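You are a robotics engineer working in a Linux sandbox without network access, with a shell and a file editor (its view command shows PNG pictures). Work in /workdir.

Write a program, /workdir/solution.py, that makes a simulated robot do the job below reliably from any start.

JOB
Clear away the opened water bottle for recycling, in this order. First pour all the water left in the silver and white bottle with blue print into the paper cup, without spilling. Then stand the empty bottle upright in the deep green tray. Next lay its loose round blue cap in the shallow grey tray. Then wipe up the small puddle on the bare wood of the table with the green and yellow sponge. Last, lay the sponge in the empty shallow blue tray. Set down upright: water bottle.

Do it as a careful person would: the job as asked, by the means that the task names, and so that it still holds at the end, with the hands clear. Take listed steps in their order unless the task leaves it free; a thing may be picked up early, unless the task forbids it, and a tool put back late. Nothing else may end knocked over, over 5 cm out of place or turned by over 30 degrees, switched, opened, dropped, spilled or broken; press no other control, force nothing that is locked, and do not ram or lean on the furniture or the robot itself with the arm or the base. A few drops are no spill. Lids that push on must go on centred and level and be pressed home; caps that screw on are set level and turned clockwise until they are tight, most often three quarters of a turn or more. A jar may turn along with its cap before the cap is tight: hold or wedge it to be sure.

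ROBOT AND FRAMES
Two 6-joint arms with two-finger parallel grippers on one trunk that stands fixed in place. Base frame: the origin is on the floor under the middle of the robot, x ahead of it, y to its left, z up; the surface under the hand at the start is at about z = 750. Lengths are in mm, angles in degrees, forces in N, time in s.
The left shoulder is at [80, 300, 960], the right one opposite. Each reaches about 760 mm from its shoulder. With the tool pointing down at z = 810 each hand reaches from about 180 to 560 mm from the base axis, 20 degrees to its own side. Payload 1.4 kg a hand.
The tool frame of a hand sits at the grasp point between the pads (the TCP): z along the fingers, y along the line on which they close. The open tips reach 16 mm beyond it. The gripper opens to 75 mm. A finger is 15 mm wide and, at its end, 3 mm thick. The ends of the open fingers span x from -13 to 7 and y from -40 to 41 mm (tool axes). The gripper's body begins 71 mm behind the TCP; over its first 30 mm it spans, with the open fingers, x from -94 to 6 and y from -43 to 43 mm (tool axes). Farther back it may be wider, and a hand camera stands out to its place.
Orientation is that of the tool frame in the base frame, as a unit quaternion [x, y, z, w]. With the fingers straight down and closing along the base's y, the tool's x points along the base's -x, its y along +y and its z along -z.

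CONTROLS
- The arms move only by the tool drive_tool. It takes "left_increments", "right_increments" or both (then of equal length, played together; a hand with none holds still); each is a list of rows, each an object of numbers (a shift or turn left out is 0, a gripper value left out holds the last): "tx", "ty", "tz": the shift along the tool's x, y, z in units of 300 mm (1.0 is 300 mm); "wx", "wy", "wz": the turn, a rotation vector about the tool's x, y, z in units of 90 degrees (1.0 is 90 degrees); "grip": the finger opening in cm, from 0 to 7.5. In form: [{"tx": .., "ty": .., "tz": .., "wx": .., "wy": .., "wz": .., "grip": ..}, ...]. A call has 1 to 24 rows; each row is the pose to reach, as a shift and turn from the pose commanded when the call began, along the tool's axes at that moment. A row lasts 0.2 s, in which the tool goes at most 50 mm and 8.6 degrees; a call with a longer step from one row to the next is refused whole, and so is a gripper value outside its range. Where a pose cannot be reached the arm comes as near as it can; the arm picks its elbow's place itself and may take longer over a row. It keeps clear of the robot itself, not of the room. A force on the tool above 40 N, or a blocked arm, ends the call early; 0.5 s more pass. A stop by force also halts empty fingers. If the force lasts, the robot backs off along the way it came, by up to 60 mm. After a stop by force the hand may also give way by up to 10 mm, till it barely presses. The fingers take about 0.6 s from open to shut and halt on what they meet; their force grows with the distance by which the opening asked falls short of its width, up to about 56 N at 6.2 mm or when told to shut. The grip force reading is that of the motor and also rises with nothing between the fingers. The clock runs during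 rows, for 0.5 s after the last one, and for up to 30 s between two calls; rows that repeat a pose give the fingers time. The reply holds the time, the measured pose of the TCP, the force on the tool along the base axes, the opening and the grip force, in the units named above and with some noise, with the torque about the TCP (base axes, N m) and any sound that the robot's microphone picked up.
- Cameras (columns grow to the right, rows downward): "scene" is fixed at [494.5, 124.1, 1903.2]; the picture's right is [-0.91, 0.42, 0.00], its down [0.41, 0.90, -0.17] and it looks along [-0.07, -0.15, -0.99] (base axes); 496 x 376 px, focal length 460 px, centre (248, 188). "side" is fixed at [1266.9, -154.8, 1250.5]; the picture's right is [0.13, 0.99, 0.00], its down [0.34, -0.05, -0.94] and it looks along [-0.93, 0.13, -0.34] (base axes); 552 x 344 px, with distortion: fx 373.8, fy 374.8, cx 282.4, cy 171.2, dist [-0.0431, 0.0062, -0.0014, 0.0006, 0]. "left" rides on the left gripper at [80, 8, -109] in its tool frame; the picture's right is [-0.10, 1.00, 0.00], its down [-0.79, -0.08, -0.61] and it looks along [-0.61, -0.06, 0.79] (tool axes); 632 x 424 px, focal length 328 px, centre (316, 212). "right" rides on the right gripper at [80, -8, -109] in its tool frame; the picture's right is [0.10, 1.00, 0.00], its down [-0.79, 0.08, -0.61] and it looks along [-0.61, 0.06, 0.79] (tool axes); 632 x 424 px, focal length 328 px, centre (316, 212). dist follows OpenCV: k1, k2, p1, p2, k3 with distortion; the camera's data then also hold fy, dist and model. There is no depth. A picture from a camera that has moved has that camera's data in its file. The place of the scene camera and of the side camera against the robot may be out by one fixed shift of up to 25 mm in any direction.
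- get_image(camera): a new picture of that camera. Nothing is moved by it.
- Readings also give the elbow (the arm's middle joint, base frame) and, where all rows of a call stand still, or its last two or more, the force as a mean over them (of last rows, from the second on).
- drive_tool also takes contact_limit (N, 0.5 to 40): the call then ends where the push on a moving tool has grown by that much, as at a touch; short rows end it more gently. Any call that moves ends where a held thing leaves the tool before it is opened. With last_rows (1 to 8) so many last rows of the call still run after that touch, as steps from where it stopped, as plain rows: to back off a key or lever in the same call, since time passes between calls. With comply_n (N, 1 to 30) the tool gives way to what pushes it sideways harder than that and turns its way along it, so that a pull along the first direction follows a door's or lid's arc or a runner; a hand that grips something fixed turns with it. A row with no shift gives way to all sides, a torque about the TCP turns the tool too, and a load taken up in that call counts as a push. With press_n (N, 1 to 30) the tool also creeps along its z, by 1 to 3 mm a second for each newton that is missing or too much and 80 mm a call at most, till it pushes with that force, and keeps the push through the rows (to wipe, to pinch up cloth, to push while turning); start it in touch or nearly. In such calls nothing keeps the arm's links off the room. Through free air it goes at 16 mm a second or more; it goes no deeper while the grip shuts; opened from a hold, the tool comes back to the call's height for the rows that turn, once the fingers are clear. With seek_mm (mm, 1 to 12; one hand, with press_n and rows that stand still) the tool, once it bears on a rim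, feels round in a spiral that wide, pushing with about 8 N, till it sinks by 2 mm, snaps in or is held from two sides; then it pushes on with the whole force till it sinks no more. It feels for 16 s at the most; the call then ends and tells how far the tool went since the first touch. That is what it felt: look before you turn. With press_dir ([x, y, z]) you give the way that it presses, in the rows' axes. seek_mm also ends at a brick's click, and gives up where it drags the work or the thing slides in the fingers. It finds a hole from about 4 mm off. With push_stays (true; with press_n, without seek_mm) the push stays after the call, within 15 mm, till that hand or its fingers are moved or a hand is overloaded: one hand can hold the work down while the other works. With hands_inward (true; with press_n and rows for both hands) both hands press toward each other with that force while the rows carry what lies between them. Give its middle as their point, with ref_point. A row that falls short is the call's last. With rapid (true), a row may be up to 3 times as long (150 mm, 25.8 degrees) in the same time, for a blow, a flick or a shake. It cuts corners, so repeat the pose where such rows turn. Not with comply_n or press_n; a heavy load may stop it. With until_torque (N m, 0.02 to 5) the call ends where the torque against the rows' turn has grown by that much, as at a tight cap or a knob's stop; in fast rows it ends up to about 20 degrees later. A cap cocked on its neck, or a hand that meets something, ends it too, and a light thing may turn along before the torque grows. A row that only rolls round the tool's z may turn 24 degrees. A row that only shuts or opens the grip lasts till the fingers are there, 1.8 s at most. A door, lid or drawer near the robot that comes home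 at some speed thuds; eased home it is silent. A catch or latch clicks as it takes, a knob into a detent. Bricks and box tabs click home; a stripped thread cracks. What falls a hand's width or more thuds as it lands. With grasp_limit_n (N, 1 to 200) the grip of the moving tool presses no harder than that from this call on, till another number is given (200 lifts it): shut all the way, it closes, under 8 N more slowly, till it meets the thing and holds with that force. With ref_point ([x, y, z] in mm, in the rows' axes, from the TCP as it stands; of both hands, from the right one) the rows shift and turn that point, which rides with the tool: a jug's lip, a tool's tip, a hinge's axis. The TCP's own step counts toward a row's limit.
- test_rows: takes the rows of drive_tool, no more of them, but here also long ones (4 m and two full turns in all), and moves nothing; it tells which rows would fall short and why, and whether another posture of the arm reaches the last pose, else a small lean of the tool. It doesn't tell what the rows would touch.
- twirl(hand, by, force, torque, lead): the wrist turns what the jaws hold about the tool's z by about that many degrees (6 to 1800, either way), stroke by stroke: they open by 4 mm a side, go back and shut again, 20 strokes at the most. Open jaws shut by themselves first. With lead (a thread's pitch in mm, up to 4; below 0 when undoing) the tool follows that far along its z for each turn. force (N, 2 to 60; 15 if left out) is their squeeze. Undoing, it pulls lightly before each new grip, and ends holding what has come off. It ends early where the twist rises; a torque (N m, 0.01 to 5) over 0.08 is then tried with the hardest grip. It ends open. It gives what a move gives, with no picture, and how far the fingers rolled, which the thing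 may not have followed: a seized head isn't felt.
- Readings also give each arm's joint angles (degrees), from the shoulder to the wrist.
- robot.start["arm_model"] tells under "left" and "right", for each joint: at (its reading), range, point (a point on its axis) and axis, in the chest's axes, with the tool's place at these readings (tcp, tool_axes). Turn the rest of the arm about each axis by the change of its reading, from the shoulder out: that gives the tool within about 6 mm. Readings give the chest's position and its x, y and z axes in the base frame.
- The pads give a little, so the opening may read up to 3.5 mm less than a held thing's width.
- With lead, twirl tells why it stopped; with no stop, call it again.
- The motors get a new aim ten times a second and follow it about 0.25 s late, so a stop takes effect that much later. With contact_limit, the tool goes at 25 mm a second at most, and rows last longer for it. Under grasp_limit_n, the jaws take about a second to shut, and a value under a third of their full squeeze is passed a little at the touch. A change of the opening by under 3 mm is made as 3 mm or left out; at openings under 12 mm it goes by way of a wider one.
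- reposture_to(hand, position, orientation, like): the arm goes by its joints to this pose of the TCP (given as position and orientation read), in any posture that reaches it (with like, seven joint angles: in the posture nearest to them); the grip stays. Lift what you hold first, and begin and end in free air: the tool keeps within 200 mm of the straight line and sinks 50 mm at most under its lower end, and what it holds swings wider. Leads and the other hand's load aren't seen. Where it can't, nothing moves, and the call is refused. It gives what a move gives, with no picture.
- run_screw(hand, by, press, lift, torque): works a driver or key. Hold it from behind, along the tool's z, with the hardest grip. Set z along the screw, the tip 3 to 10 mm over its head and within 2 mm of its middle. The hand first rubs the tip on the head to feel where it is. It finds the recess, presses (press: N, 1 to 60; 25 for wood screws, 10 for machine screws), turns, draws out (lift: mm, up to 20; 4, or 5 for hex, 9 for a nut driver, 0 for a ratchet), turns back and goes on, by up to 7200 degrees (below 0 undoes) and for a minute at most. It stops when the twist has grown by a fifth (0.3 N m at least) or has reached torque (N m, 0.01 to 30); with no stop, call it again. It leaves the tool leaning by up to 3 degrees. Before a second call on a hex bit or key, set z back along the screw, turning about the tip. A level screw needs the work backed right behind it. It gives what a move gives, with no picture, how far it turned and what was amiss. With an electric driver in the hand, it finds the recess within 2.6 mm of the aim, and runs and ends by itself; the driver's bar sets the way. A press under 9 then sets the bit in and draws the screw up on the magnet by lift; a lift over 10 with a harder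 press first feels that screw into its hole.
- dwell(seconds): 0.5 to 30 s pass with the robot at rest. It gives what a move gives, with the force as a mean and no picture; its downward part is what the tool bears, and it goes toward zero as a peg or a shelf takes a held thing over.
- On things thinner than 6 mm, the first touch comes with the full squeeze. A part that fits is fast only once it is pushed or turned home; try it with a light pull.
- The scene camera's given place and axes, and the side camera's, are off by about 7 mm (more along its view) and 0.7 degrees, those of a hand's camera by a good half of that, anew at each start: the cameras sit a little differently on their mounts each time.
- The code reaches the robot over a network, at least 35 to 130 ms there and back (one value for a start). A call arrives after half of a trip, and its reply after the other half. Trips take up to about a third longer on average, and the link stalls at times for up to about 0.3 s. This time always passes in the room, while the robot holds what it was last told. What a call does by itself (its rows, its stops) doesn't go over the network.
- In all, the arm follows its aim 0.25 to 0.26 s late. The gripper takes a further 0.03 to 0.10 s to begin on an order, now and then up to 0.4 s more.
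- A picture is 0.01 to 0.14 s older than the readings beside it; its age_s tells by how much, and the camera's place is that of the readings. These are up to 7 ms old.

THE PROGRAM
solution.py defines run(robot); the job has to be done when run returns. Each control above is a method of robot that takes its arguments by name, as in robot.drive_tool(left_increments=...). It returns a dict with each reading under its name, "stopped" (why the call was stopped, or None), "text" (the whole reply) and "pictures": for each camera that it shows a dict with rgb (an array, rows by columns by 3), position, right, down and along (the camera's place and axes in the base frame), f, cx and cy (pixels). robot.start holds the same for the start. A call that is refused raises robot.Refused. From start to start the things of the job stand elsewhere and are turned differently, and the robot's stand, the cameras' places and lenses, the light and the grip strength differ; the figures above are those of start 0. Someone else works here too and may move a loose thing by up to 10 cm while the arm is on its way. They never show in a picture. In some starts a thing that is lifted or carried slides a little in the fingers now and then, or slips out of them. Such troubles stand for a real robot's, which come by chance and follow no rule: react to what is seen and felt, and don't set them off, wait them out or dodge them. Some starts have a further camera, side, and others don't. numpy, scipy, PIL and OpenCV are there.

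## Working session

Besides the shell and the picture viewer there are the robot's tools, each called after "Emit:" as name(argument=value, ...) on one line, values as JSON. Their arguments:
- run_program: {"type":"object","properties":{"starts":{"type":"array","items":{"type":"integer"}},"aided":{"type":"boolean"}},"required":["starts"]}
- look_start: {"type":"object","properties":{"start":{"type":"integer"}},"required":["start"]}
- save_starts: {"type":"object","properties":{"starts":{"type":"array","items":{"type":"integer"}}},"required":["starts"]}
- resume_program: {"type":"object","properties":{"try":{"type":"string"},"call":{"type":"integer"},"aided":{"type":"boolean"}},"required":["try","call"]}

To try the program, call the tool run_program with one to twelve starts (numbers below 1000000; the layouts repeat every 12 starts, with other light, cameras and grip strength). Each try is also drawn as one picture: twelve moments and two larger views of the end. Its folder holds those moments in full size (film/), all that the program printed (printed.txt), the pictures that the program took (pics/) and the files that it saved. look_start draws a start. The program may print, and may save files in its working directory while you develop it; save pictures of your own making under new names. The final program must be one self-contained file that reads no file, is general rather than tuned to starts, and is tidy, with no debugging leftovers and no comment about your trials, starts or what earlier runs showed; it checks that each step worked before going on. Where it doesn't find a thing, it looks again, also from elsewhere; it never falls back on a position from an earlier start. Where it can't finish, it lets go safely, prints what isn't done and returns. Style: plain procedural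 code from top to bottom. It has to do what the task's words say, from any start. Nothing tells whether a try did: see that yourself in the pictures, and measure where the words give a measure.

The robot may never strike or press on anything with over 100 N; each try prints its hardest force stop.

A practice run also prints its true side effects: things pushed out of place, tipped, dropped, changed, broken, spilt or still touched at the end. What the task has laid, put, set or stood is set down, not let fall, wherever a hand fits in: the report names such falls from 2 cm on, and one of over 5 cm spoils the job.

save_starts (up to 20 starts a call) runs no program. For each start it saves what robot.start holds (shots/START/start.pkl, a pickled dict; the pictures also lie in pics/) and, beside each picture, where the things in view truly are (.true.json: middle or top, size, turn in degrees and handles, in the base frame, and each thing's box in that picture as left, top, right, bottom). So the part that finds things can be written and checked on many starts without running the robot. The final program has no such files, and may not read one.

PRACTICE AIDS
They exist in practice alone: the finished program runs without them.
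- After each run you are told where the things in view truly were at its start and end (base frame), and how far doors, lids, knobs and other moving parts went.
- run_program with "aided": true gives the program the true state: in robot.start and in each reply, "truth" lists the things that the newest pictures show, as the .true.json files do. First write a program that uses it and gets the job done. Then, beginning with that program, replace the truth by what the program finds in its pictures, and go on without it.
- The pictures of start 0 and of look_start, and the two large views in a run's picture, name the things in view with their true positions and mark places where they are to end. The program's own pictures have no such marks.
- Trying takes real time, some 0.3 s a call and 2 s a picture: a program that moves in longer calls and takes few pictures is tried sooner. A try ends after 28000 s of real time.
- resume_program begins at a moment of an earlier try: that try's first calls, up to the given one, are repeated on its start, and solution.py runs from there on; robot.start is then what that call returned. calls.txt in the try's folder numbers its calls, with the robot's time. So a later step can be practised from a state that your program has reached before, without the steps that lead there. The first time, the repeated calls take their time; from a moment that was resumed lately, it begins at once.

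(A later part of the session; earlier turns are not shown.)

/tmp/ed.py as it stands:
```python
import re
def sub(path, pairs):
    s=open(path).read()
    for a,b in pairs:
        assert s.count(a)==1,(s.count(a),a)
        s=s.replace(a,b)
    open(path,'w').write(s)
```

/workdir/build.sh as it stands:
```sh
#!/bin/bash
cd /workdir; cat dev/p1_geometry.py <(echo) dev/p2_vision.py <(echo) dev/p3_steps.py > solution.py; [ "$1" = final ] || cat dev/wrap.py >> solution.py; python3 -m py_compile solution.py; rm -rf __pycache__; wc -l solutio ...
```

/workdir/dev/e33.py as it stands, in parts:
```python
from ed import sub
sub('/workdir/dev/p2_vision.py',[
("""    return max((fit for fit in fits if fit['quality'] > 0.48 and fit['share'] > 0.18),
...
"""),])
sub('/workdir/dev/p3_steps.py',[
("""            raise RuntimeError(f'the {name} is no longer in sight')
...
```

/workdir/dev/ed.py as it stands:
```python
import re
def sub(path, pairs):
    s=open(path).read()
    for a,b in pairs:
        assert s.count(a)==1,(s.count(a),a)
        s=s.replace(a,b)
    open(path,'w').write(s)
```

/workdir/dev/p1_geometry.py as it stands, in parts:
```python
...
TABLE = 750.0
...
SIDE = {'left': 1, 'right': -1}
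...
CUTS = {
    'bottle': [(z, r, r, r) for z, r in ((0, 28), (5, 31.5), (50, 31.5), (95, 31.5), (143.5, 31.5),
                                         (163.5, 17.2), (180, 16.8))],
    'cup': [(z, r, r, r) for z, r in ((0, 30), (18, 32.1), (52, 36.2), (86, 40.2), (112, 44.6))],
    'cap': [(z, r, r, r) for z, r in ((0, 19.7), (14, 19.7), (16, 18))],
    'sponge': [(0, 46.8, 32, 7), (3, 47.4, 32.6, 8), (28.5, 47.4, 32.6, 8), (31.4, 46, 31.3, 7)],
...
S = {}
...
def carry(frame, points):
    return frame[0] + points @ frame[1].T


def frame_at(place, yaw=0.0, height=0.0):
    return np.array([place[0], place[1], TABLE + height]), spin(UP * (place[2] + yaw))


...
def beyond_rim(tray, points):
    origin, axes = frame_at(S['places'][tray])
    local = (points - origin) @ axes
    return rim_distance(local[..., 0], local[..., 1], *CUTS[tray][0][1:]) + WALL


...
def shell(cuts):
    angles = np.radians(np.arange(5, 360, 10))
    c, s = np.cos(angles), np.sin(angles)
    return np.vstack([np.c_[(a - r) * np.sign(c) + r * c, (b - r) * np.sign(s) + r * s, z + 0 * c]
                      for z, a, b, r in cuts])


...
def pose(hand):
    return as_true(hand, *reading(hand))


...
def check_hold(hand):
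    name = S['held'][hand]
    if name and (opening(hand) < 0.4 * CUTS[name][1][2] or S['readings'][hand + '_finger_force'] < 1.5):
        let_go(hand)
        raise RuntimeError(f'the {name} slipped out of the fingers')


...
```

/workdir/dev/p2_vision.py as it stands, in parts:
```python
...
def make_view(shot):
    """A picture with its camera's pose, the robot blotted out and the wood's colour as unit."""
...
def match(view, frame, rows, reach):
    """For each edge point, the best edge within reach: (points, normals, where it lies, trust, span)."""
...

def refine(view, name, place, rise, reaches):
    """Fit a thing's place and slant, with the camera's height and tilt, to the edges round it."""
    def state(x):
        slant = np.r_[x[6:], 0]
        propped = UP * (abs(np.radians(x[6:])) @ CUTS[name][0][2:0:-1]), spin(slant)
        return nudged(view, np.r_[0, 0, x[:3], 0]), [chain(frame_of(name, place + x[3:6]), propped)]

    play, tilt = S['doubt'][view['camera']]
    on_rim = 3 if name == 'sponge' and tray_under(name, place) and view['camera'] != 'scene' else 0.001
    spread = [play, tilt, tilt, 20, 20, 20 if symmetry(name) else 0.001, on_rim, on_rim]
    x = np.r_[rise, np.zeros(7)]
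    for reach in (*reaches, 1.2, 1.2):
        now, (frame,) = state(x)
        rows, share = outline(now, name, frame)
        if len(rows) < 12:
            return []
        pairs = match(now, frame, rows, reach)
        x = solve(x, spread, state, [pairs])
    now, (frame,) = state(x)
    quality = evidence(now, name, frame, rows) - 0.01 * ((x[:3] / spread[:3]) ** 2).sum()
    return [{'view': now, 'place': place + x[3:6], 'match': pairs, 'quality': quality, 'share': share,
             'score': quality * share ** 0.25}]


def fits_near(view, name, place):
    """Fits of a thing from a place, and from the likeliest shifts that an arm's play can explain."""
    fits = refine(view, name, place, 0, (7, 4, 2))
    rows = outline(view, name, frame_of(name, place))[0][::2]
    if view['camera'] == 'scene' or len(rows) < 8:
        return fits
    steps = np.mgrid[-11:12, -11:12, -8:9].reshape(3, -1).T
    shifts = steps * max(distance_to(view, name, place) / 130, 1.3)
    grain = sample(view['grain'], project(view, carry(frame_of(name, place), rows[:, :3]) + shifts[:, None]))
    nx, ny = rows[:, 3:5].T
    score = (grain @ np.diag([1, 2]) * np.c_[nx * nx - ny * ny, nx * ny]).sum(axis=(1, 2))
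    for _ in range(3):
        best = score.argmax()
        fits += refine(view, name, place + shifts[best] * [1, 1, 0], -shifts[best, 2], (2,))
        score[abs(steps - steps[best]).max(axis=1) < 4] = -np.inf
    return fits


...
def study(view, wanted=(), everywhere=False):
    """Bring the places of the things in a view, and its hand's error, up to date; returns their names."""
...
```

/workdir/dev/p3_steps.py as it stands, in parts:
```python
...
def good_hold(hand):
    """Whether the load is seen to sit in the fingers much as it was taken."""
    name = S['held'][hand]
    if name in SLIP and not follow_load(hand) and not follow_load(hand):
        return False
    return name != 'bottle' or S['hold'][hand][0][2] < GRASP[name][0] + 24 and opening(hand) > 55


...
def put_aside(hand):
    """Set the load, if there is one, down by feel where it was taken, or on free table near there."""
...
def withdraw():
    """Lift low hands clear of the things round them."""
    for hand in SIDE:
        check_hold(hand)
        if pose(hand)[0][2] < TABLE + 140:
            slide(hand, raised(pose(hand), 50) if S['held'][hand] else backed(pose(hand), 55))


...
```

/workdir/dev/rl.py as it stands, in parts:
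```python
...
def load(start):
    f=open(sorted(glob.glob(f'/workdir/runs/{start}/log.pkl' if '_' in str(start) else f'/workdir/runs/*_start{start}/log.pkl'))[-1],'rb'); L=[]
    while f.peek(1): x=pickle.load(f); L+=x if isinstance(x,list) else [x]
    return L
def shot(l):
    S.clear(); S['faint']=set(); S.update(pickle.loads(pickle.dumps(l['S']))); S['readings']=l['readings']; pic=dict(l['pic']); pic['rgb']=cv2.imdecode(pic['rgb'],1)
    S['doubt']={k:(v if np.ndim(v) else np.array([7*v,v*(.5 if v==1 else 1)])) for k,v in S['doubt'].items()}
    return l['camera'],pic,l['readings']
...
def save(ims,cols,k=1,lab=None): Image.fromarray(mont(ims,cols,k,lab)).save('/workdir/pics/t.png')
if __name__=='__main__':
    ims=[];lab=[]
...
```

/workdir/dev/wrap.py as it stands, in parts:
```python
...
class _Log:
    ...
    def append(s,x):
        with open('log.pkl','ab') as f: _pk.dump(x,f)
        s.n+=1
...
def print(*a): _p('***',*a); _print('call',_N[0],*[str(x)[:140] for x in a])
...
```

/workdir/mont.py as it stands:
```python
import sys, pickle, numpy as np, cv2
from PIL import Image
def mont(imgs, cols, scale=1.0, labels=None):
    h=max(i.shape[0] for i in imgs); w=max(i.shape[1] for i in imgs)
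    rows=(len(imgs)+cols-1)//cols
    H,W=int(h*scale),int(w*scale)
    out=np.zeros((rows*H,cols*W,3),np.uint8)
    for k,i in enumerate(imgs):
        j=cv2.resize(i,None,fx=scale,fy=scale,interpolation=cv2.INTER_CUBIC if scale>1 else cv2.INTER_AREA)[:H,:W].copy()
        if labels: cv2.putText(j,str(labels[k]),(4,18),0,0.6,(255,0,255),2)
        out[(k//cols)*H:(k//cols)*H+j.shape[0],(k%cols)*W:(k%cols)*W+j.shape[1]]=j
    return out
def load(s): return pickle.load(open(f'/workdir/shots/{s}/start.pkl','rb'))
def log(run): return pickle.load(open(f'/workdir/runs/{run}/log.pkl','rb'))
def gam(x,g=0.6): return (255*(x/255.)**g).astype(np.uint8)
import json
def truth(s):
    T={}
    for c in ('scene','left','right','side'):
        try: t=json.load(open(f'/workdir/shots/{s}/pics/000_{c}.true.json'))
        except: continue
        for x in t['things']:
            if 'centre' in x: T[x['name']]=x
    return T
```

```bash
cd /workdir; cat runs/020_start602/printed.txt | cut -c1-400 | head -30; sed -n 38,52p runs/020_start602/calls.txt | cut -c1-260; cat > dev/slides.py <<'E'
import glob,re,numpy as np
for f in sorted(glob.glob('/workdir/runs/*/dev.txt')):
    prev=None;out=[]
    for l in open(f):
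        m=re.match(r'\s+load (\d+) (\S*) (\w+) (\w+) ([\d.]+) \[(.*?)\] \[(.*?)\]',l)
        if m:
            d=np.array(m[6].split(),float); 
            if m[4]=='False' or np.linalg.norm(d)>7 or float(m[5])<0.4 and m[3]=='bottle': out.append(f'{m[1]}:{m[2][-22:]}:{m[3][:2]}:{m[4][0]}:{m[5]}:{d.round(0)}')
        if l.startswith('***') and ('slip' in l or 'shift' in l): out.append(l.strip()[4:])
    if out: print(f.split('/')[-2],' | '.join(out)[:600])
E
./py dev/slides.py
```

```text
call 44 pour: the bottle has shifted too far in the fingers
call 50 pour: the bottle slipped out of the fingers
call 71 pour: the bottle is nowhere to be seen
call 92 pour: the bottle is nowhere to be seen
call 113 pour: the bottle is nowhere to be seen
call 113 Not done: pour, stand_bottle, lay_cap, wipe, lay_sponge, confirm
38 53.8 s get_image
39 54.8 s drive_tool
40 56.1 s drive_tool
41 56.3 s get_image
42 58.8 s drive_tool
43 59.0 s get_image
44 60.2 s get_image
45 63.0 s drive_tool
46 63.1 s get_image
47 63.6 s get_image
48 65.0 s get_image
49 67.4 s drive_tool
50 68.8 s drive_tool
51 69.0 s get_image
52 69.8 s get_image
008_start31 93:lay_sponge/fetch:sp:T:0.48:[-4. -1.  7.]
008_start35 100:lay_sponge/check_load:sp:T:0.46:[-2.  0.  7.]
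009_start101 17:pour/fetch/check_load:bo:F:0.26:[0. 0. 0.] | 18:pour/fetch/check_load:bo:F:0.26:[0. 0. 0.] | pour: the bottle has shifted too far in the fingers | 19:pour/fetch:bo:F:0.28:[0. 0. 0.] | 20:pour/fetch:bo:F:0.28:[0. 0. 0.] | 21:pour/fetch:bo:F:0.24:[0. 0. 0.] | 22:pour/fetch:bo:F:0.26:[0. 0. 0.] | 23:pour/fetch:bo:F:0.2:[0. 0. 0.] | 24:pour/fetch:bo:F:0.24:[0. 0. 0.] | 25:pour/fetch:bo:F:0.21:[0. 0. 0.] | 26:pour/fetch:bo:F:0.21:[0. 0. 0.]
009_start102 19:pour/fetch/check_load:bo:T:0.46:[ 9. -0. 26.] | 21:pour/check_load:bo:T:0.49:[10. -0. 26.] | 23:pour/check_load:bo:T:0.48:[10.  0. 26.] | 26:pour/check_load:bo:T:0.46:[ 9.  0. 26.] | 29:pour/check_load:bo:T:0.45:[10. -0. 26.] | 32:pour/check_load:bo:T:0.46:[10. -0. 26.] | 34:pour/check_load:bo:T:0.47:[10. -1. 26.] | 36:pour/check_load:bo:T:0.46:[10. -1. 26.] | 38:pour/check_load:bo:T:0.46:[10. -1. 26.] | 40:pour/check_load:bo:T:0.48:[10. -0. 26.] | 42:pour/check_load:bo:T:0.46:[11.  0. 26.] | 44:pour/check_load:bo:T:0.46:[11.  1. 26.] | 46:pour/check_load:bo:T:0.47:[11.  1. 26.] | 48:pour/c
009_start104 17:pour/fetch:bo:F:0.16:[0. 0. 0.] | 18:pour/fetch:bo:F:0.19:[0. 0. 0.] | 19:pour/fetch:bo:F:0.14:[0. 0. 0.] | 20:pour/fetch:bo:F:0.09:[0. 0. 0.] | 21:pour/fetch:bo:F:0.12:[0. 0. 0.] | 22:pour/fetch:bo:F:0.09:[0. 0. 0.] | 23:pour/fetch:bo:F:0.07:[0. 0. 0.] | 24:pour/fetch:bo:F:0.07:[0. 0. 0.]
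009_start105 pour: the bottle slipped out of the fingers
011_start125 20:pour/fetch/check_load:bo:T:0.39:[-2. -0.  5.]
011_start126 18:pour/fetch/check_load:bo:F:0.36:[0. 0. 0.] | 19:pour/fetch/check_load:bo:F:0.36:[0. 0. 0.] | pour: the bottle has shifted too far in the fingers | 21:pour/fetch:bo:F:0.34:[0. 0. 0.] | 22:pour/fetch:bo:F:0.35:[0. 0. 0.]
011_start127 lay_cap: the cap slipped out of the fingers
011_start128 wipe: the sponge slipped out of the fingers
011_start129 lay_sponge: the sponge slipped out of the fingers
011_start130 19:pour/fetch/check_load:bo:F:0.23:[0. 0. 0.] | 20:pour/fetch/check_load:bo:F:0.26:[0. 0. 0.] | pour: the bottle has shifted too far in the fingers | 22:pour/fetch:bo:F:0.21:[0. 0. 0.] | 23:pour/fetch:bo:F:0.21:[0. 0. 0.]
012_start205 39:stand_bottle/fetch:bo:T:0.76:[ 7. -0. -3.] | 42:tand_bottle/check_load:bo:T:0.78:[ 7. -0. -3.]
012_start206 70:lay_sponge/fetch:sp:T:0.52:[-3. -1.  6.]
012_start207 26:pour/check_load:bo:T:0.47:[8. 0. 0.] | 28:pour/check_load:bo:T:0.47:[7. 0. 0.] | 29:pour/check_load:bo:T:0.49:[7. 1. 0.] | 30:pour/check_load:bo:T:0.52:[ 8.  1. -0.] | 34:pour/check_load:bo:T:0.45:[7. 0. 0.] | 38:stand_bottle/fetch:bo:T:0.49:[8. 1. 0.] | lay_cap: the cap slipped out of the fingers
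012_start209 77:lay_sponge/check_load:sp:T:0.44:[-3. -0.  7.]
013_start211 12:lay_sponge/fetch:sp:T:0.47:[-3. -1.  6.]
014_start301 69:lay_sponge/fetch:sp:T:0.51:[-4. -1.  6.]
014_start303 23:pour/check_load:bo:T:0.58:[ 9. -0. -0.] | 25:pour/check_load:bo:T:0.54:[ 8. -0. -0.] | 27:pour/check_load:bo:T:0.58:[ 8. -0. -0.] | 29:pour/check_load:bo:T:0.61:[ 8. -0.  0.] | 30:pour/check_load:bo:T:0.6:[ 8.  0. -0.] | 31:pour/check_load:bo:T:0.56:[ 8. -0. -0.] | 32:pour/check_load:bo:T:0.55:[ 8. -1.  0.] | 33:pour/check_load:bo:T:0.56:[ 8. -1. -0.] | 34:pour/check_load:bo:T:0.53:[ 8. -1. -0.] | 35:pour/check_load:bo:T:0.52:[ 8. -1. -0.] | 36:pour/check_load:bo:T:0.54:[ 8. -0.  0.] | 37:pour/check_load:bo:T:0.53:[ 8. -0.  0.] | 39:stand_bottle/fetch:bo:T:0.57:[ 8. -0. -0.] | 42:tand_bottl
014_start305 17:pour/fetch/check_load:bo:F:0.32:[0. 0. 0.] | 18:pour/fetch/check_load:bo:F:0.33:[0. 0. 0.] | pour: the bottle has shifted too far in the fingers | 20:pour/fetch:bo:F:0.33:[0. 0. 0.] | 21:pour/fetch:bo:F:0.32:[0. 0. 0.]
014_start309 75:lay_sponge/fetch:sp:T:0.51:[-4. -0.  6.] | 81:lay_sponge/check_load:sp:T:0.53:[-3.  1.  7.]
016_start410 97:wipe/fetch:sp:T:0.49:[-4. -0.  6.] | 110:lay_sponge/fetch:sp:T:0.46:[-5. -0.  5.]
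018_start500 66:lay_sponge/fetch:sp:T:0.44:[-4. -1.  6.]
018_start503 66:lay_sponge/fetch:sp:T:0.34:[-3. -0.  7.]
020_start602 17:pour/fetch/check_load:bo:F:0.23:[0. 0. 0.] | 18:pour/fetch/check_load:bo:F:0.24:[0. 0. 0.] | pour: the bottle has shifted too far in the fingers | 20:pour/fetch:bo:F:0.22:[0. 0. 0.] | 21:pour/fetch:bo:F:0.22:[0. 0. 0.] | pour: the bottle slipped out of the fingers
020_start604 65:lay_sponge/fetch:sp:T:0.55:[-3. -1.  6.] | 71:lay_sponge/check_load:sp:T:0.49:[-2.  2.  7.]
020_start606 41:stand_bottle/fetch:bo:F:0.27:[ 2. -0.  0.]
020_start608 69:lay_sponge/fetch:sp:T:0.4:[-4. -0.  7.]
020_start609 78:lay_sponge/fetch:sp:T:0.44:[-3. -1.  6.]
```

```bash
cd /workdir; ./py - <<'E'
from ed import sub
sub('/workdir/dev/p3_steps.py',[
('''    """Lift low hands clear of the things round them."""
    for hand in SIDE:
        check_hold(hand)
        if pose(hand)[0][2] < TABLE + 140:
''','''    """Set a badly held bottle down at once; lift low hands clear of the things round them."""
    for hand in SIDE:
        check_hold(hand)
        if S['held'][hand] == 'bottle' and not good_hold(hand):
            put_aside(hand)
        elif pose(hand)[0][2] < TABLE + 140:
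'''),
("GRASP[name][0] + 24 and","GRASP[name][0] + 18 and")])
E
grep -n "lay_sponge\|confirm" runs/020_start604/dev.txt | cut -c1-200 | tail -42; tail -12 runs/020_start604/printed.txt | cut -c1-300
```

```text
236:  load 65 lay_sponge/fetch sponge True 0.55 [-3.2 -0.7  6.4] [ 0.6 -2.3  0.1]
237:  look 66 lay_sponge/find scene  -> bottl,cup,green,blue  
238: go 240 lay_sponge/find/travel right 9 t 331.5 at [ 374.8 -152.4  901.3] err [ 2.1 -1.   4.9] 0.4 F [4.2, 1.1, 1.4] w 44.8 5.6
239:  look 67 lay_sponge/find right blue tray -> cup,cap,blue ,grey   d [ 0.5 -4.3  2.4] tilt [-0.2  2.6 -1.9]
240: go 242 lay_sponge/travel right 17 t 336.8 at [ 424.7 -256.7  841.2] err [-1.2  1.5  3.8] 0.6 F [-5.5, -0.8, 0.6] w 44.8 5.2
241:  load 68 lay_sponge/check_load sponge True 0.45 [-1.2  0.2  4. ] [-1.4 -0.5 -1. ]
242:  look 69 lay_sponge/stays right blue tray -> blue   d [2.8 1.6 1.1] tilt [-0.1  2.5 -1.9]
243: go 245 lay_sponge/home_in/creep right 1 t 339.1 at [ 430.4 -259.9  837.3] err [ 2.8 -0.3  0.7] 1.0 F [-5.3, -1.1, -0.2] w 44.8 4.8
244: go 246 lay_sponge/home_in/creep right 1 t 339.9 at [ 426.8 -265.7  829.6] err [-0.7 -1.2 -1.4] 0.4 F [3.2, 2.1, -0.6] w 44.8 5.3
245: go 247 lay_sponge/home_in/creep right 1 t 340.6 at [ 427.1 -269.7  825.3] err [-0.2 -0.5 -0. ] 0.5 F [2.2, 0.8, 0.2] w 44.8 5.7
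246: go 248 lay_sponge/home_in/creep right 1 t 341.4 at [ 426.5 -273.4  818.8] err [-0.6  0.7 -0.9] 0.4 F [1.8, 2.5, 0.1] w 44.8 4.6
247:  look 70 lay_sponge/home_in/stays right blue tray -> blue   d [-0.9  0.1 -0.1] tilt [-0.2  2.4 -1.9]
248:  load 71 lay_sponge/check_load sponge True 0.49 [-1.9  1.5  6.9] [-3.  -4.5 -2.6]
249: go 251 lay_sponge/creep right 1 t 344.2 at [ 428.5 -277.3  817.9] err [0.6 0.4 1.7] 0.3 F [1.1, 0.5, -0.1] w 44.8 5.1
250: go 252 lay_sponge/creep right 1 t 345.1 at [ 432.1 -281.9  816.3] err [2.  0.1 2.6] 0.6 F [1.1, 1.2, 2.2] w 44.8 5.1
251: go 253 lay_sponge/creep right 1 t 345.9 at [ 431.6 -286.2  811.2] err [-0.7  0.1  0.1] 0.1 F [-4.2, 0.7, 2.0] w 44.8 5.6
252: go 254 lay_sponge/creep right 1 t 346.6 at [ 433.9 -292.   807.9] err [-0.7 -1.4 -0.8] 0.5 F [-0.2, 0.8, 0.9] w 44.8 5.3
253: go 255 lay_sponge/creep right 1 t 347.4 at [ 436.  -294.5  805.6] err [-0.8  0.4 -0.5] 0.4 F [-1.2, -0.1, 2.2] w 44.8 5.5
254: go 256 lay_sponge/creep right 1 t 348.2 at [ 438.8 -294.2  801.1] err [2.4 0.5 1. ] 0.5 F [-2.5, 0.5, 1.9] w 44.8 5.3
255: go 257 lay_sponge/creep right 1 t 349.0 at [ 436.4 -294.7  793.6] err [-0.4  0.2 -1. ] 0.6 F [0.0, 0.0, 1.5] w 44.8 5.4
256: go 258 lay_sponge/creep right 1 t 349.8 at [ 438.2 -298.7  793.6] err [ 0.4 -0.1 -0.5] 0.1 F [-2.3, 0.2, 2.2] w 44.8 5.4
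257: go 259 lay_sponge/creep right 1 t 350.6 at [ 438.1 -302.1  793. ] err [-1.1  0.4 -1.6] 0.3 F [1.4, 1.5, 0.8] w 44.8 5.6
258: go 260 lay_sponge/creep right 1 t 351.4 at [ 437.3 -302.4  791.3] err [-0.7 -1.5  0.4] 0.5 F [1.3, 0.0, 0.0] w 44.8 5.4
259: go 261 lay_sponge/creep right 1 t 352.2 at [ 439.  -298.9  790.9] err [1.1 0.6 2.1] 0.5 F [0.5, -0.1, 1.5] w 44.8 5.1
260: go 262 lay_sponge/creep right 1 t 353.0 at [ 437.5 -297.8  786.5] err [-0.3  0.4 -0. ] 0.4 F [-0.9, -0.6, 2.7] w 44.8 5.2
262: go 264 lay_sponge/release/creep right 1 t 355.0 at [ 436.7 -298.2  786.8] err [-1.1 -0.5 -5.8] 0.4 F [2.3, 1.3, -0.5] w 74.7 0.0
263: go 265 lay_sponge/release/creep right 1 t 355.8 at [ 432.3 -298.6  794.2] err [-5.4 -0.9 -4.3] 1.4 F [-0.6, 0.0, -2.5] w 74.7 0.0
264: go 266 lay_sponge/release/creep right 1 t 356.6 at [ 438.4 -296.8  805.8] err [0.8 0.9 1.3] 0.5 F [-0.9, -1.2, -2.9] w 74.7 0.1
265: go 267 lay_sponge/release/creep right 1 t 357.4 at [ 439.7 -297.1  811.7] err [2.2 0.7 1.1] 0.8 F [1.7, 0.5, -1.3] w 74.7 0.0
266: go 268 lay_sponge/release right 7 t 359.4 at [ 418.2 -259.2  838.8] err [-2.6 -2.2 -2.1] 0.6 F [-0.5, -1.1, -2.8] w 74.7 0.0
268:  look 72 lay_sponge/check_in right sponge+blue tray -> spong,blue   d [-1.9 -1.9 -0.4] tilt [-0.1  1.8 -1.9]
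269: go 271 confirm/clear_hands/park/travel right 13 t 364.9 at [ 171.  -487.2 1019.1] err [ 0.8  3.2 -1. ] 0.9 F [1.9, 1.2, -2.2] w 74.7 0.1
270:  look 73 confirm scene bottle+green tray -> bottl,cup,spong,cap,green,grey  
271:  look 74 confirm scene cap+grey tray -> bottl,cup,spong,cap,green,grey  
272:  look 75 confirm scene sponge+blue tray -> bottl,cup,spong,cap,green,grey  MISS
call 274 All done.
```

```bash
cd /workdir; rm -f pics/t.png; ./py dev/rl.py 2 1 020_start604:70,72,75,76; ls runs/020_start604 runs/020_start604/film; ./py - <<'E'
from rl import *
L=load('020_start604')
for i in (70,72,73,76): print(i,{k:v for k,v in L[i]['S']['places'].items() if k in('sponge','blue tray')})
E
```

```text
runs/020_start604:
calls.txt
dev.txt
film
film.png
log.pkl
pics
printed.txt
solution.py

runs/020_start604/film:
00_0s.png
01_28s.png
02_59s.png
03_85s.png
04_127s.png
05_154s.png
06_202s.png
07_246s.png
08_326s.png
09_347s.png
10_365s.png
11_367s.png
70 {'sponge': array([ 401. , -112.4,   79.7]), 'blue tray': array([ 437.6, -304.1,  107.8])}
72 {'sponge': array([ 438.1, -304.9,  -72.6]), 'blue tray': array([ 438.2, -304.2,  107.7])}
73 {'sponge': array([ 440. , -304.2,  -71.4]), 'blue tray': array([ 437.7, -303.5,  107.1])}
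76 {'sponge': array([ 440.9, -306.1,  -71. ]), 'blue tray': array([ 437.7, -303.5,  107.1])}
```

View /workdir/pics/t.png

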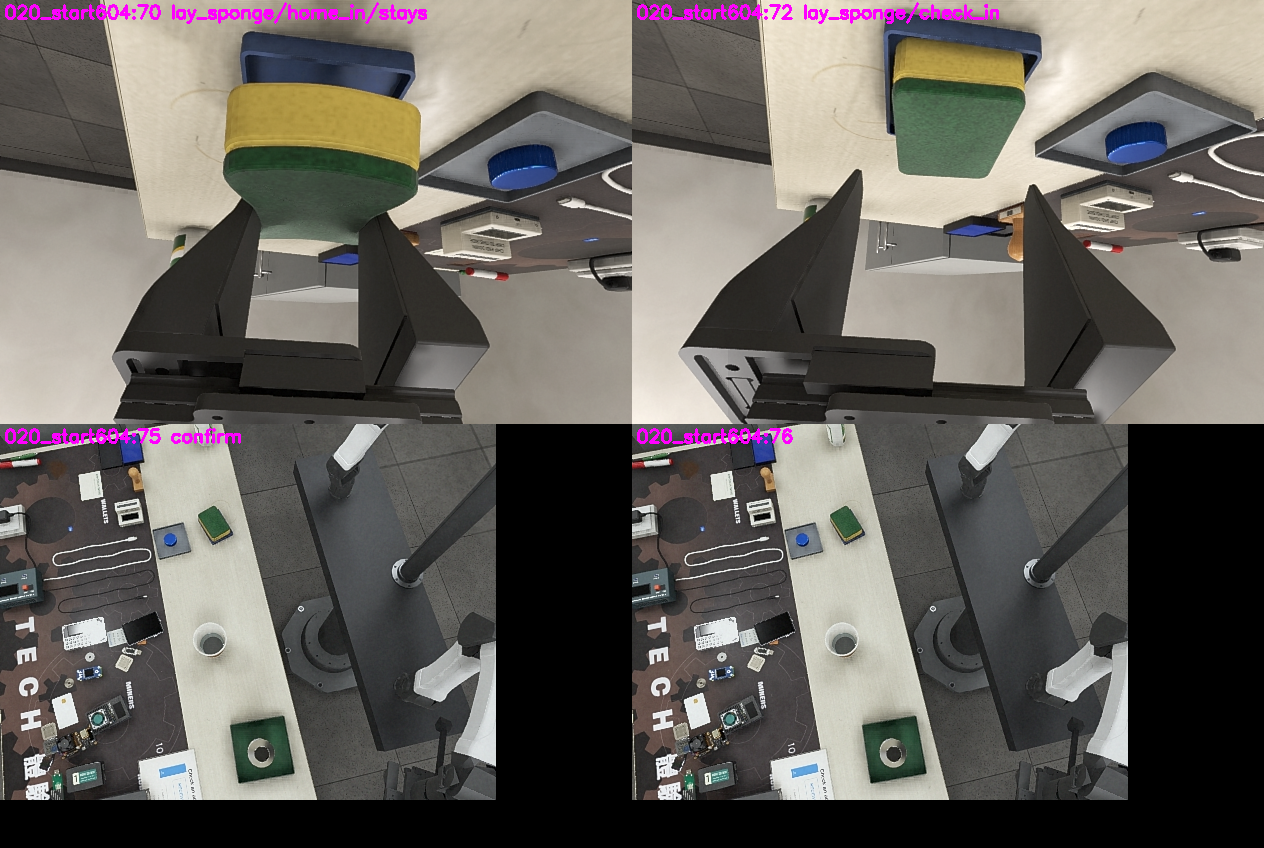

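```bash
cd /workdir; rm -f pics/t.png; ./py - <<'E'
from rl import *
L=load('020_start604')
a=shot(L[76])[1]['rgb'][60:140,175:255]; b=shot(L[72])[1]['rgb'][0:200,220:440]
f=np.array(Image.open('/workdir/runs/020_start604/film/11_367s.png').convert('RGB')); print(f.shape)
save([cv2.resize(a,(560,560),interpolation=cv2.INTER_CUBIC),cv2.resize(b,(616,560),interpolation=cv2.INTER_CUBIC),f],2)
E
```

```text
(400, 640, 3)
```

View /workdir/pics/t.png

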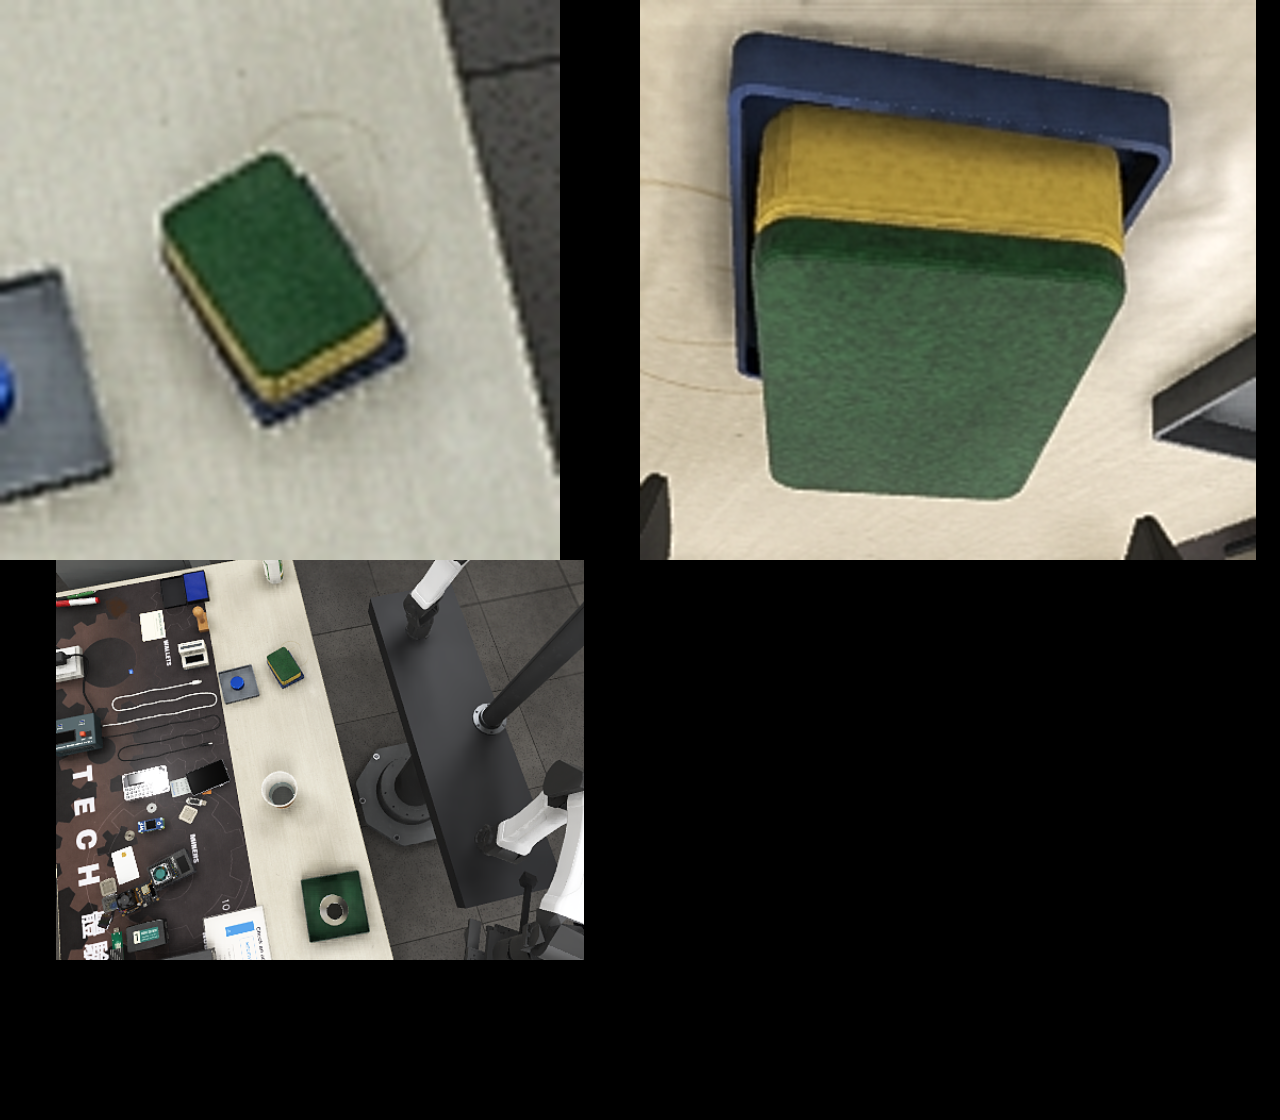

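```bash
cd /workdir; cat > dev/tslant.py <<'E'
from rl import *
import rl,os
from multiprocessing import Pool
G=vars(rl)
src=open('/workdir/dev/p2_vision.py').read()
a=src.index('def refine'); b=src.index('def fits_near')
exec(src[a:b].replace("return [{'view': now,","return [{'x':x,'view': now,"),G)
def one(d):
    try:
        L=load(os.path.basename(d)); out=[]
        for i,l in enumerate(L):
            if l['who'].endswith('lay_sponge/check_in') and l['camera']=='right':
                v=make_view(shot(l)); fits={}
                sp=G['spot']
                def spy(view,name,area):
                    f=sp(view,name,area); fits[name]=f; return f
                G['spot']=spy
                study(v,('sponge','blue tray')); G['spot']=sp
                f=fits.get('sponge'); t=fits.get('blue tray')
                if f is None: out.append('none'); continue
                o,ax=frame_at(S['places']['blue tray']); off=(frame_at(S['places']['sponge'])[0]-o)@ax
                out.append(f"{i} slant {f['x'][6:]} q {f['quality']:.2f} rise/tilt {f['x'][:3]} tray {t['x'][:3] if t else None} off {off[:2]} beyond {beyond_rim('blue tray', carry(frame_at(S['places']['sponge']), shell(CUTS['sponge'][:1]))).max():.1f}")
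        return os.path.basename(d),out
    except Exception as e: return d,repr(e)
if __name__=='__main__':
    ds=[d for p in sys.argv[1:] for d in sorted(glob.glob(p)) if os.path.exists(d+'/log.pkl')]
    with Pool(4) as P:
        for r in P.imap(one,ds): print(*r)
E
nproc; ./py dev/tslant.py 'runs/020*' 'runs/018*' 'runs/014*' 'runs/012*' | cut -c1-220
```

```text
2
020_start600 ['72 slant [-0.5 -0.8] q 0.80 rise/tilt [0.3 0.  0. ] tray [-0.8  0.2  0. ] off [-1.3  3.1] beyond -0.6']
020_start601 ['74 slant [-1.2  0.4] q 0.81 rise/tilt [-3.5 -0.   0.1] tray [-1. -0.  0.] off [-2.1  0.4] beyond -1.0']
020_start602 []
020_start603 ['75 slant [-0.5  1.4] q 0.77 rise/tilt [-1.7  0.  -0. ] tray None off [ 0.1 -0.3] beyond -2.8']
020_start604 ['72 slant [-1.6 -1.3] q 0.59 rise/tilt [ 0.8  0.1 -0. ] tray [-0.5  0.1 -0.5] off [-1.4 -2. ] beyond -1.0']
020_start605 ['73 slant [-1.6  1.3] q 0.89 rise/tilt [ 0.9 -0.1 -0.1] tray [ 0.7 -0.1 -0. ] off [0.6 1.2] beyond -2.1']
020_start606 ['75 slant [1.3 1. ] q 0.77 rise/tilt [-0.3 -0.  -0.1] tray [-0. -0. -0.] off [-0.7  1.4] beyond -2.2']
020_start607 ['77 slant [-0.1  0.4] q 0.80 rise/tilt [-3.  0.  0.] tray None off [-1.6  0.4] beyond -1.6']
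020_start608 ['76 slant [ 0.2 -0.9] q 0.85 rise/tilt [-2.8  0.  -0. ] tray [-1.3  0.  -0. ] off [-0.2  0.1] beyond -2.7']
020_start609 ['85 slant [-0.2 -0.8] q 0.90 rise/tilt [-1.4  0.   0. ] tray [-0.5  0.   0. ] off [2.2 3.1] beyond -0.9']
020_start610 ['74 slant [1.  0.1] q 0.89 rise/tilt [-1.2  0.  -0. ] tray [-0.7  0.   0. ] off [-0.7  0.1] beyond -2.3']
020_start611 ['71 slant [-0.6  0.6] q 0.84 rise/tilt [-1.9  0.   0. ] tray [-0.2  0.   0. ] off [0.  1.1] beyond -1.3']
018_start404 ['87 slant [ 0.2 -0.6] q 0.89 rise/tilt [-1.3  0.   0. ] tray [-0.4 -0.   0. ] off [1.5 0.2] beyond -1.7']
018_start410 ['72 slant [ 0.5 -0.7] q 0.87 rise/tilt [-2.9  0.1  0. ] tray [-1.6  0.1 -0. ] off [ 1.9 -0.3] beyond -1.2']
018_start500 ['73 slant [ 0.2 -0.6] q 0.89 rise/tilt [-2.3  0.  -0. ] tray [-1.1  0.  -0. ] off [ 0.7 -0.3] beyond -1.9']
018_start501 ['75 slant [-0.4 -0.9] q 0.90 rise/tilt [-1.8  0.   0. ] tray [-1.  0. -0.] off [0.9 0.7] beyond -2.0']
018_start502 ['73 slant [1.4 0.3] q 0.86 rise/tilt [-1.3 -0.1 -0. ] tray [-0.6  0.  -0. ] off [-1.2  1.6] beyond -1.3']
018_start503 ['74 slant [-0.5  0.6] q 0.81 rise/tilt [-1.1  0.   0. ] tray None off [-2.1  1.3] beyond -0.7']
018_start504 ['71 slant [-0.1 -0.4] q 0.87 rise/tilt [-2.4  0.   0. ] tray [-0.9 -0.  -0. ] off [-2.3  0.4] beyond -0.7']
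018_start505 ['75 slant [-1.1  0.5] q 0.76 rise/tilt [-5.  -0.   0.1] tray [-1.1 -0.   0. ] off [-3.   2.3] beyond 0.1']
018_start506 ['73 slant [ 0.3 -0.9] q 0.89 rise/tilt [-3.3  0.  -0. ] tray None off [-0.4  1.2] beyond -2.6']
018_start507 ['76 slant [-0.3  1.1] q 0.87 rise/tilt [-1.6  0.  -0. ] tray None off [ 1.4 -0.9] beyond -1.6']
018_start508 ['77 slant [-0.6 -0.5] q 0.89 rise/tilt [-1.5  0.  -0. ] tray [-0.2 -0.  -0. ] off [-0.8  0.8] beyond -2.1']
018_start509 ['74 slant [-1.   0.9] q 0.87 rise/tilt [-1.4 -0.  -0. ] tray [-0.5  0.  -0. ] off [ 1.2 -0.3] beyond -1.0']
014_start300 ['72 slant [-0.3  0.6] q 0.82 rise/tilt [-3.1 -0.   0. ] tray None off [0.6 0.5] beyond -1.6']
014_start301 ['79 slant [-0.5  0.3] q 0.75 rise/tilt [-3.5 -0.   0. ] tray [0.5 0.  0. ] off [-0.7  0.4] beyond -2.4']
014_start302 ['71 slant [0.5 0.1] q 0.87 rise/tilt [-2.8  0.   0. ] tray [-0.9  0.   0. ] off [1.3 0.3] beyond -1.8']
014_start303 ['79 slant [-1.3 -0.4] q 0.81 rise/tilt [0.5 0.1 0. ] tray [-0.7  0.1  0. ] off [0.7 3.2] beyond -0.6']
014_start304 ['73 slant [-0.4  0.1] q 0.85 rise/tilt [-4.3  0.1  0.1] tray [-0.7 -0.  -0. ] off [ 0.7 -1.1] beyond -1.7']
014_start305 ['88 slant [-1.6  0.3] q 0.90 rise/tilt [-0.5 -0.  -0.1] tray [-0.5 -0.  -0. ] off [-0.4  2.5] beyond -1.3']
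014_start306 ['77 slant [1.7 1.6] q 0.73 rise/tilt [ 0.4  0.  -0.1] tray None off [-0.6 -0. ] beyond -2.5']
014_start307 ['72 slant [0.8 0.8] q 0.70 rise/tilt [-3.9 -0.   0.1] tray None off [-1.8  1. ] beyond -0.6']
014_start308 ['86 slant [ 0.5 -0.2] q 0.86 rise/tilt [-2.7  0.   0. ] tray [-0.7 -0.  -0. ] off [ 2.1 -0.7] beyond -0.6']
014_start309 ['82 slant [-0.3 -0.5] q 0.86 rise/tilt [-3.9  0.   0. ] tray [-1.3  0.   0. ] off [-0.3  0.2] beyond -2.5']
014_start310 ['74 slant [ 1.8 -0.4] q 0.90 rise/tilt [-0.4 -0.  -0.1] tray [-0.7 -0.  -0. ] off [0.9 0.2] beyond -2.2']
014_start311 ['73 slant [-0.5  1.1] q 0.86 rise/tilt [-1.3  0.  -0. ] tray [-3.3  0.1  0.1] off [-2.   3.5] beyond 1.1']
012_start200 ['78 slant [-0.1  0. ] q 0.85 rise/tilt [-3.6  0.1  0. ] tray [-0.6  0.   0. ] off [ 2.7 -0.6] beyond 0.2']
012_start201 ['76 slant [-0.4 -0. ] q 0.86 rise/tilt [-3.4  0.   0. ] tray [-0.3 -0.  -0. ] off [2.9 0.1] beyond 0.1']
012_start202 ['74 slant [2.8 0.2] q 0.86 rise/tilt [-1.1 -0.  -0.1] tray [-0.7 -0.  -0.1] off [-1.6  2.1] beyond -0.9']
012_start203 ['72 slant [-0.3  1. ] q 0.82 rise/tilt [-2.9 -0.   0. ] tray [-1.  0.  0.] off [-1.3  0.1] beyond -1.4']
012_start204 ['72 slant [-0.1  1. ] q 0.83 rise/tilt [-4.2 -0.   0. ] tray None off [ 0.1 -0.4] beyond -1.7']
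012_start205 ['74 slant [-0.5 -1.3] q 0.82 rise/tilt [-1.  -0.   0.1] tray [-1.3  0.2  0.4] off [-2.7  4. ] beyond 0.5']
012_start206 ['77 slant [ 0.3 -0.7] q 0.89 rise/tilt [-1.7  0.   0. ] tray [-1.1  0.  -0. ] off [1.1 1. ] beyond -2.1']
012_start207 ['79 slant [-1.2 -0.7] q 0.71 rise/tilt [0.6 0.  0. ] tray [-0.2  0.1  0. ] off [-0.3  1.6] beyond -2.2']
012_start208 ['76 slant [0.3 0.2] q 0.86 rise/tilt [-3.7  0.1  0. ] tray [-0.8 -0.  -0. ] off [-0.2  0.9] beyond -1.7']
012_start209 ['78 slant [-1.5  0.8] q 0.90 rise/tilt [ 0.6 -0.1 -0.1] tray [ 0.1 -0.  -0. ] off [-2.5  2.7] beyond -0.5']
012_start210 ['73 slant [2.3 0.3] q 0.83 rise/tilt [-0.4 -0.1 -0.1] tray [ 0. -0. -0.] off [-0.7  1.4] beyond -2.2']
012_start211 []
```

```bash
cd /workdir; cat > dev/tslant2.py <<'E'
from rl import *
import rl,os
from multiprocessing import Pool
G=vars(rl)
src=open('/workdir/dev/p2_vision.py').read()
a=src.index('def refine'); b=src.index('def fits_near')
exec(src[a:b].replace("def refine(view, name, place, rise, reaches)","def refine2(view, name, place, rise, reaches, slant0)").replace("return [{'view': now,","return [{'x':x,'view': now,").replace("slant = np.r_[x[6:], 0]","slant = np.r_[x[6:]+slant0, 0]").replace("np.radians(x[6:])","np.radians(slant[:2])").replace("on_rim = 3 if","on_rim = 1 if"),G)
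def one(d):
    try:
        L=load(os.path.basename(d)); out=[]
        for i,l in enumerate(L):
            if l['who'].endswith('lay_sponge/check_in') and l['camera']=='right':
                v=make_view(shot(l)); study(v,('sponge','blue tray'))
                for s0 in ((0,0),(0,4.5),(0,-4.5),(6,0),(-6,0)):
                    f=refine2(v,'sponge',S['places']['sponge'],0,(7,4,2),np.array(s0))[0]
                    out.append(f"{f['x'][6:]+s0} {f['quality']:.2f}")
        return os.path.basename(d),' | '.join(out)
    except Exception as e: return d,repr(e)
if __name__=='__main__':
    ds=[d for p in sys.argv[1:] for d in sorted(glob.glob(p)) if os.path.exists(d+'/log.pkl')]
    with Pool(2) as P:
        for r in P.imap(one,ds): print(*r)
E
./py dev/tslant2.py 'runs/020*' 'runs/014*' | cut -c1-220
```

```text
runs/020_start600 NameError("name 'refine2' is not defined")
runs/020_start601 NameError("name 'refine2' is not defined")
020_start602 
runs/020_start603 NameError("name 'refine2' is not defined")
runs/020_start604 NameError("name 'refine2' is not defined")
runs/020_start605 NameError("name 'refine2' is not defined")
runs/020_start606 NameError("name 'refine2' is not defined")
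runs/020_start607 NameError("name 'refine2' is not defined")
runs/020_start608 NameError("name 'refine2' is not defined")
runs/020_start609 NameError("name 'refine2' is not defined")
runs/020_start610 NameError("name 'refine2' is not defined")
runs/020_start611 NameError("name 'refine2' is not defined")
runs/014_start300 NameError("name 'refine2' is not defined")
runs/014_start301 NameError("name 'refine2' is not defined")
runs/014_start302 NameError("name 'refine2' is not defined")
runs/014_start303 NameError("name 'refine2' is not defined")
runs/014_start304 NameError("name 'refine2' is not defined")
runs/014_start305 NameError("name 'refine2' is not defined")
runs/014_start306 NameError("name 'refine2' is not defined")
runs/014_start307 NameError("name 'refine2' is not defined")
runs/014_start308 NameError("name 'refine2' is not defined")
runs/014_start309 NameError("name 'refine2' is not defined")
runs/014_start310 NameError("name 'refine2' is not defined")
runs/014_start311 NameError("name 'refine2' is not defined")
```

```bash
cd /workdir; sed -i "s/f=refine2(/f=G['refine2'](/" dev/tslant2.py; ./py dev/tslant2.py 'runs/020*' 'runs/014*' | cut -c1-220
```

```text
020_start600 [0.3 0.6] 0.81 | [0.  5.1] 0.45 | [-0.  -4.5] 0.60 | [5.3 0.1] 0.69 | [-5.4  1. ] 0.66
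020_start601 [-0.4  0.2] 0.82 | [-0.1  4.5] 0.46 | [-0.2 -2.2] 0.73 | [5.1 0.3] 0.69 | [-5.2 -0. ] 0.63
020_start602 
020_start603 [-0.1  0.6] 0.76 | [-0.   4.8] 0.47 | [-0.3 -4.9] 0.64 | [ 6.3 -0.9] 0.33 | [-5.2  0.3] 0.62
020_start604 [ 0.1 -2.1] 0.77 | [-0.3  2.6] 0.41 | [-0.1 -4.4] 0.88 | [ 5.6 -0.3] 0.58 | [-6.  -1.1] 0.66
020_start605 [-0.7  0.6] 0.88 | [-0.6  3.5] 0.58 | [-0.4 -2.2] 0.79 | [5.7 0.3] 0.67 | [-4.8  0.5] 0.83
020_start606 [0.6 0.6] 0.71 | [0.1 4.8] 0.42 | [ 0.1 -4.2] 0.55 | [5.1 0.7] 0.63 | [-5.6  0.1] 0.53
020_start607 [0.1 0.1] 0.80 | [-0.1  4.3] 0.48 | [ 0.1 -3.7] 0.73 | [ 5.1 -0.2] 0.72 | [-5.6 -0.1] 0.69
020_start608 [ 0.  -0.2] 0.85 | [-0.1  3. ] 0.52 | [ 0.1 -2.2] 0.84 | [ 4.8 -0.1] 0.73 | [-5.1 -0. ] 0.70
020_start609 [-0.2  0.1] 0.86 | [-0.   4.5] 0.48 | [-0.1 -1.8] 0.85 | [ 4.6 -0. ] 0.73 | [-5.3  0. ] 0.76
020_start610 [0.4 0.1] 0.88 | [0.2 3.4] 0.61 | [ 0.3 -2.1] 0.80 | [4.8 0.1] 0.83 | [-5.8  0.2] 0.72
020_start611 [0.1 0.5] 0.80 | [-0.5  3.7] 0.50 | [ 0.1 -3.9] 0.60 | [4.7 0.2] 0.68 | [-5.   0.7] 0.74
014_start300 [-0.1  0.1] 0.82 | [0.  4.7] 0.55 | [-0.1 -2.1] 0.66 | [5.4 0.1] 0.71 | [-5.3  0.3] 0.72
014_start301 [-0.1  0.2] 0.74 | [-0.1  3.6] 0.51 | [-0.3 -3.9] 0.56 | [ 5.1 -0. ] 0.65 | [-5.4 -0. ] 0.55
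014_start302 [0.2 0.2] 0.85 | [-0.1  3.1] 0.64 | [ 0.2 -2.2] 0.78 | [4.9 0.1] 0.79 | [-5.3  0.2] 0.74
014_start303 [ 0.6 -0.8] 0.59 | [-0.3  3.5] 0.20 | [ 0.1 -4.6] 0.64 | [ 6.2 -1. ] 0.41 | [-6.2  0.1] 0.54
014_start304 [-0.1  0.2] 0.84 | [-0.1  4. ] 0.65 | [-0. -2.] 0.78 | [4.6 0.1] 0.72 | [-5.1  0.2] 0.72
014_start305 [-0.7  0.3] 0.87 | [-0.4  3.2] 0.55 | [-0.5 -1.8] 0.84 | [5.3 0.1] 0.68 | [-4.8  0.2] 0.81
014_start306 [0.4 0.5] 0.78 | [0.1 4.3] 0.50 | [ 0.1 -4. ] 0.58 | [ 5.  -0.8] 0.53 | [-5.9 -0. ] 0.59
014_start307 [0.2 0.2] 0.69 | [0.  4.5] 0.33 | [-0.1 -3.7] 0.61 | [ 5.1 -0.1] 0.59 | [-5.7 -0.2] 0.58
014_start308 [0.  0.1] 0.86 | [0.  4.6] 0.44 | [ 0.1 -1.8] 0.81 | [4.3 0.1] 0.75 | [-5.1  0.2] 0.71
014_start309 [-0.1  0. ] 0.85 | [-0.3  3.2] 0.65 | [-0.  -2.4] 0.78 | [ 4.8 -0.1] 0.74 | [-5. -0.] 0.76
014_start310 [0.8 0. ] 0.88 | [-0.   3.7] 0.55 | [ 0.5 -2. ] 0.84 | [4.6 0. ] 0.89 | [-5.9  0.1] 0.75
014_start311 [-0.1  0.7] 0.82 | [-0.1  4.9] 0.47 | [-0.  -1.8] 0.78 | [4.7 0.6] 0.69 | [-5.1  0.7] 0.69
```

```bash
cd /workdir; ./build.sh; ./py -c "import ast;ast.parse(open('/workdir/solution.py').read())"
```

```text
1503 solution.py
```

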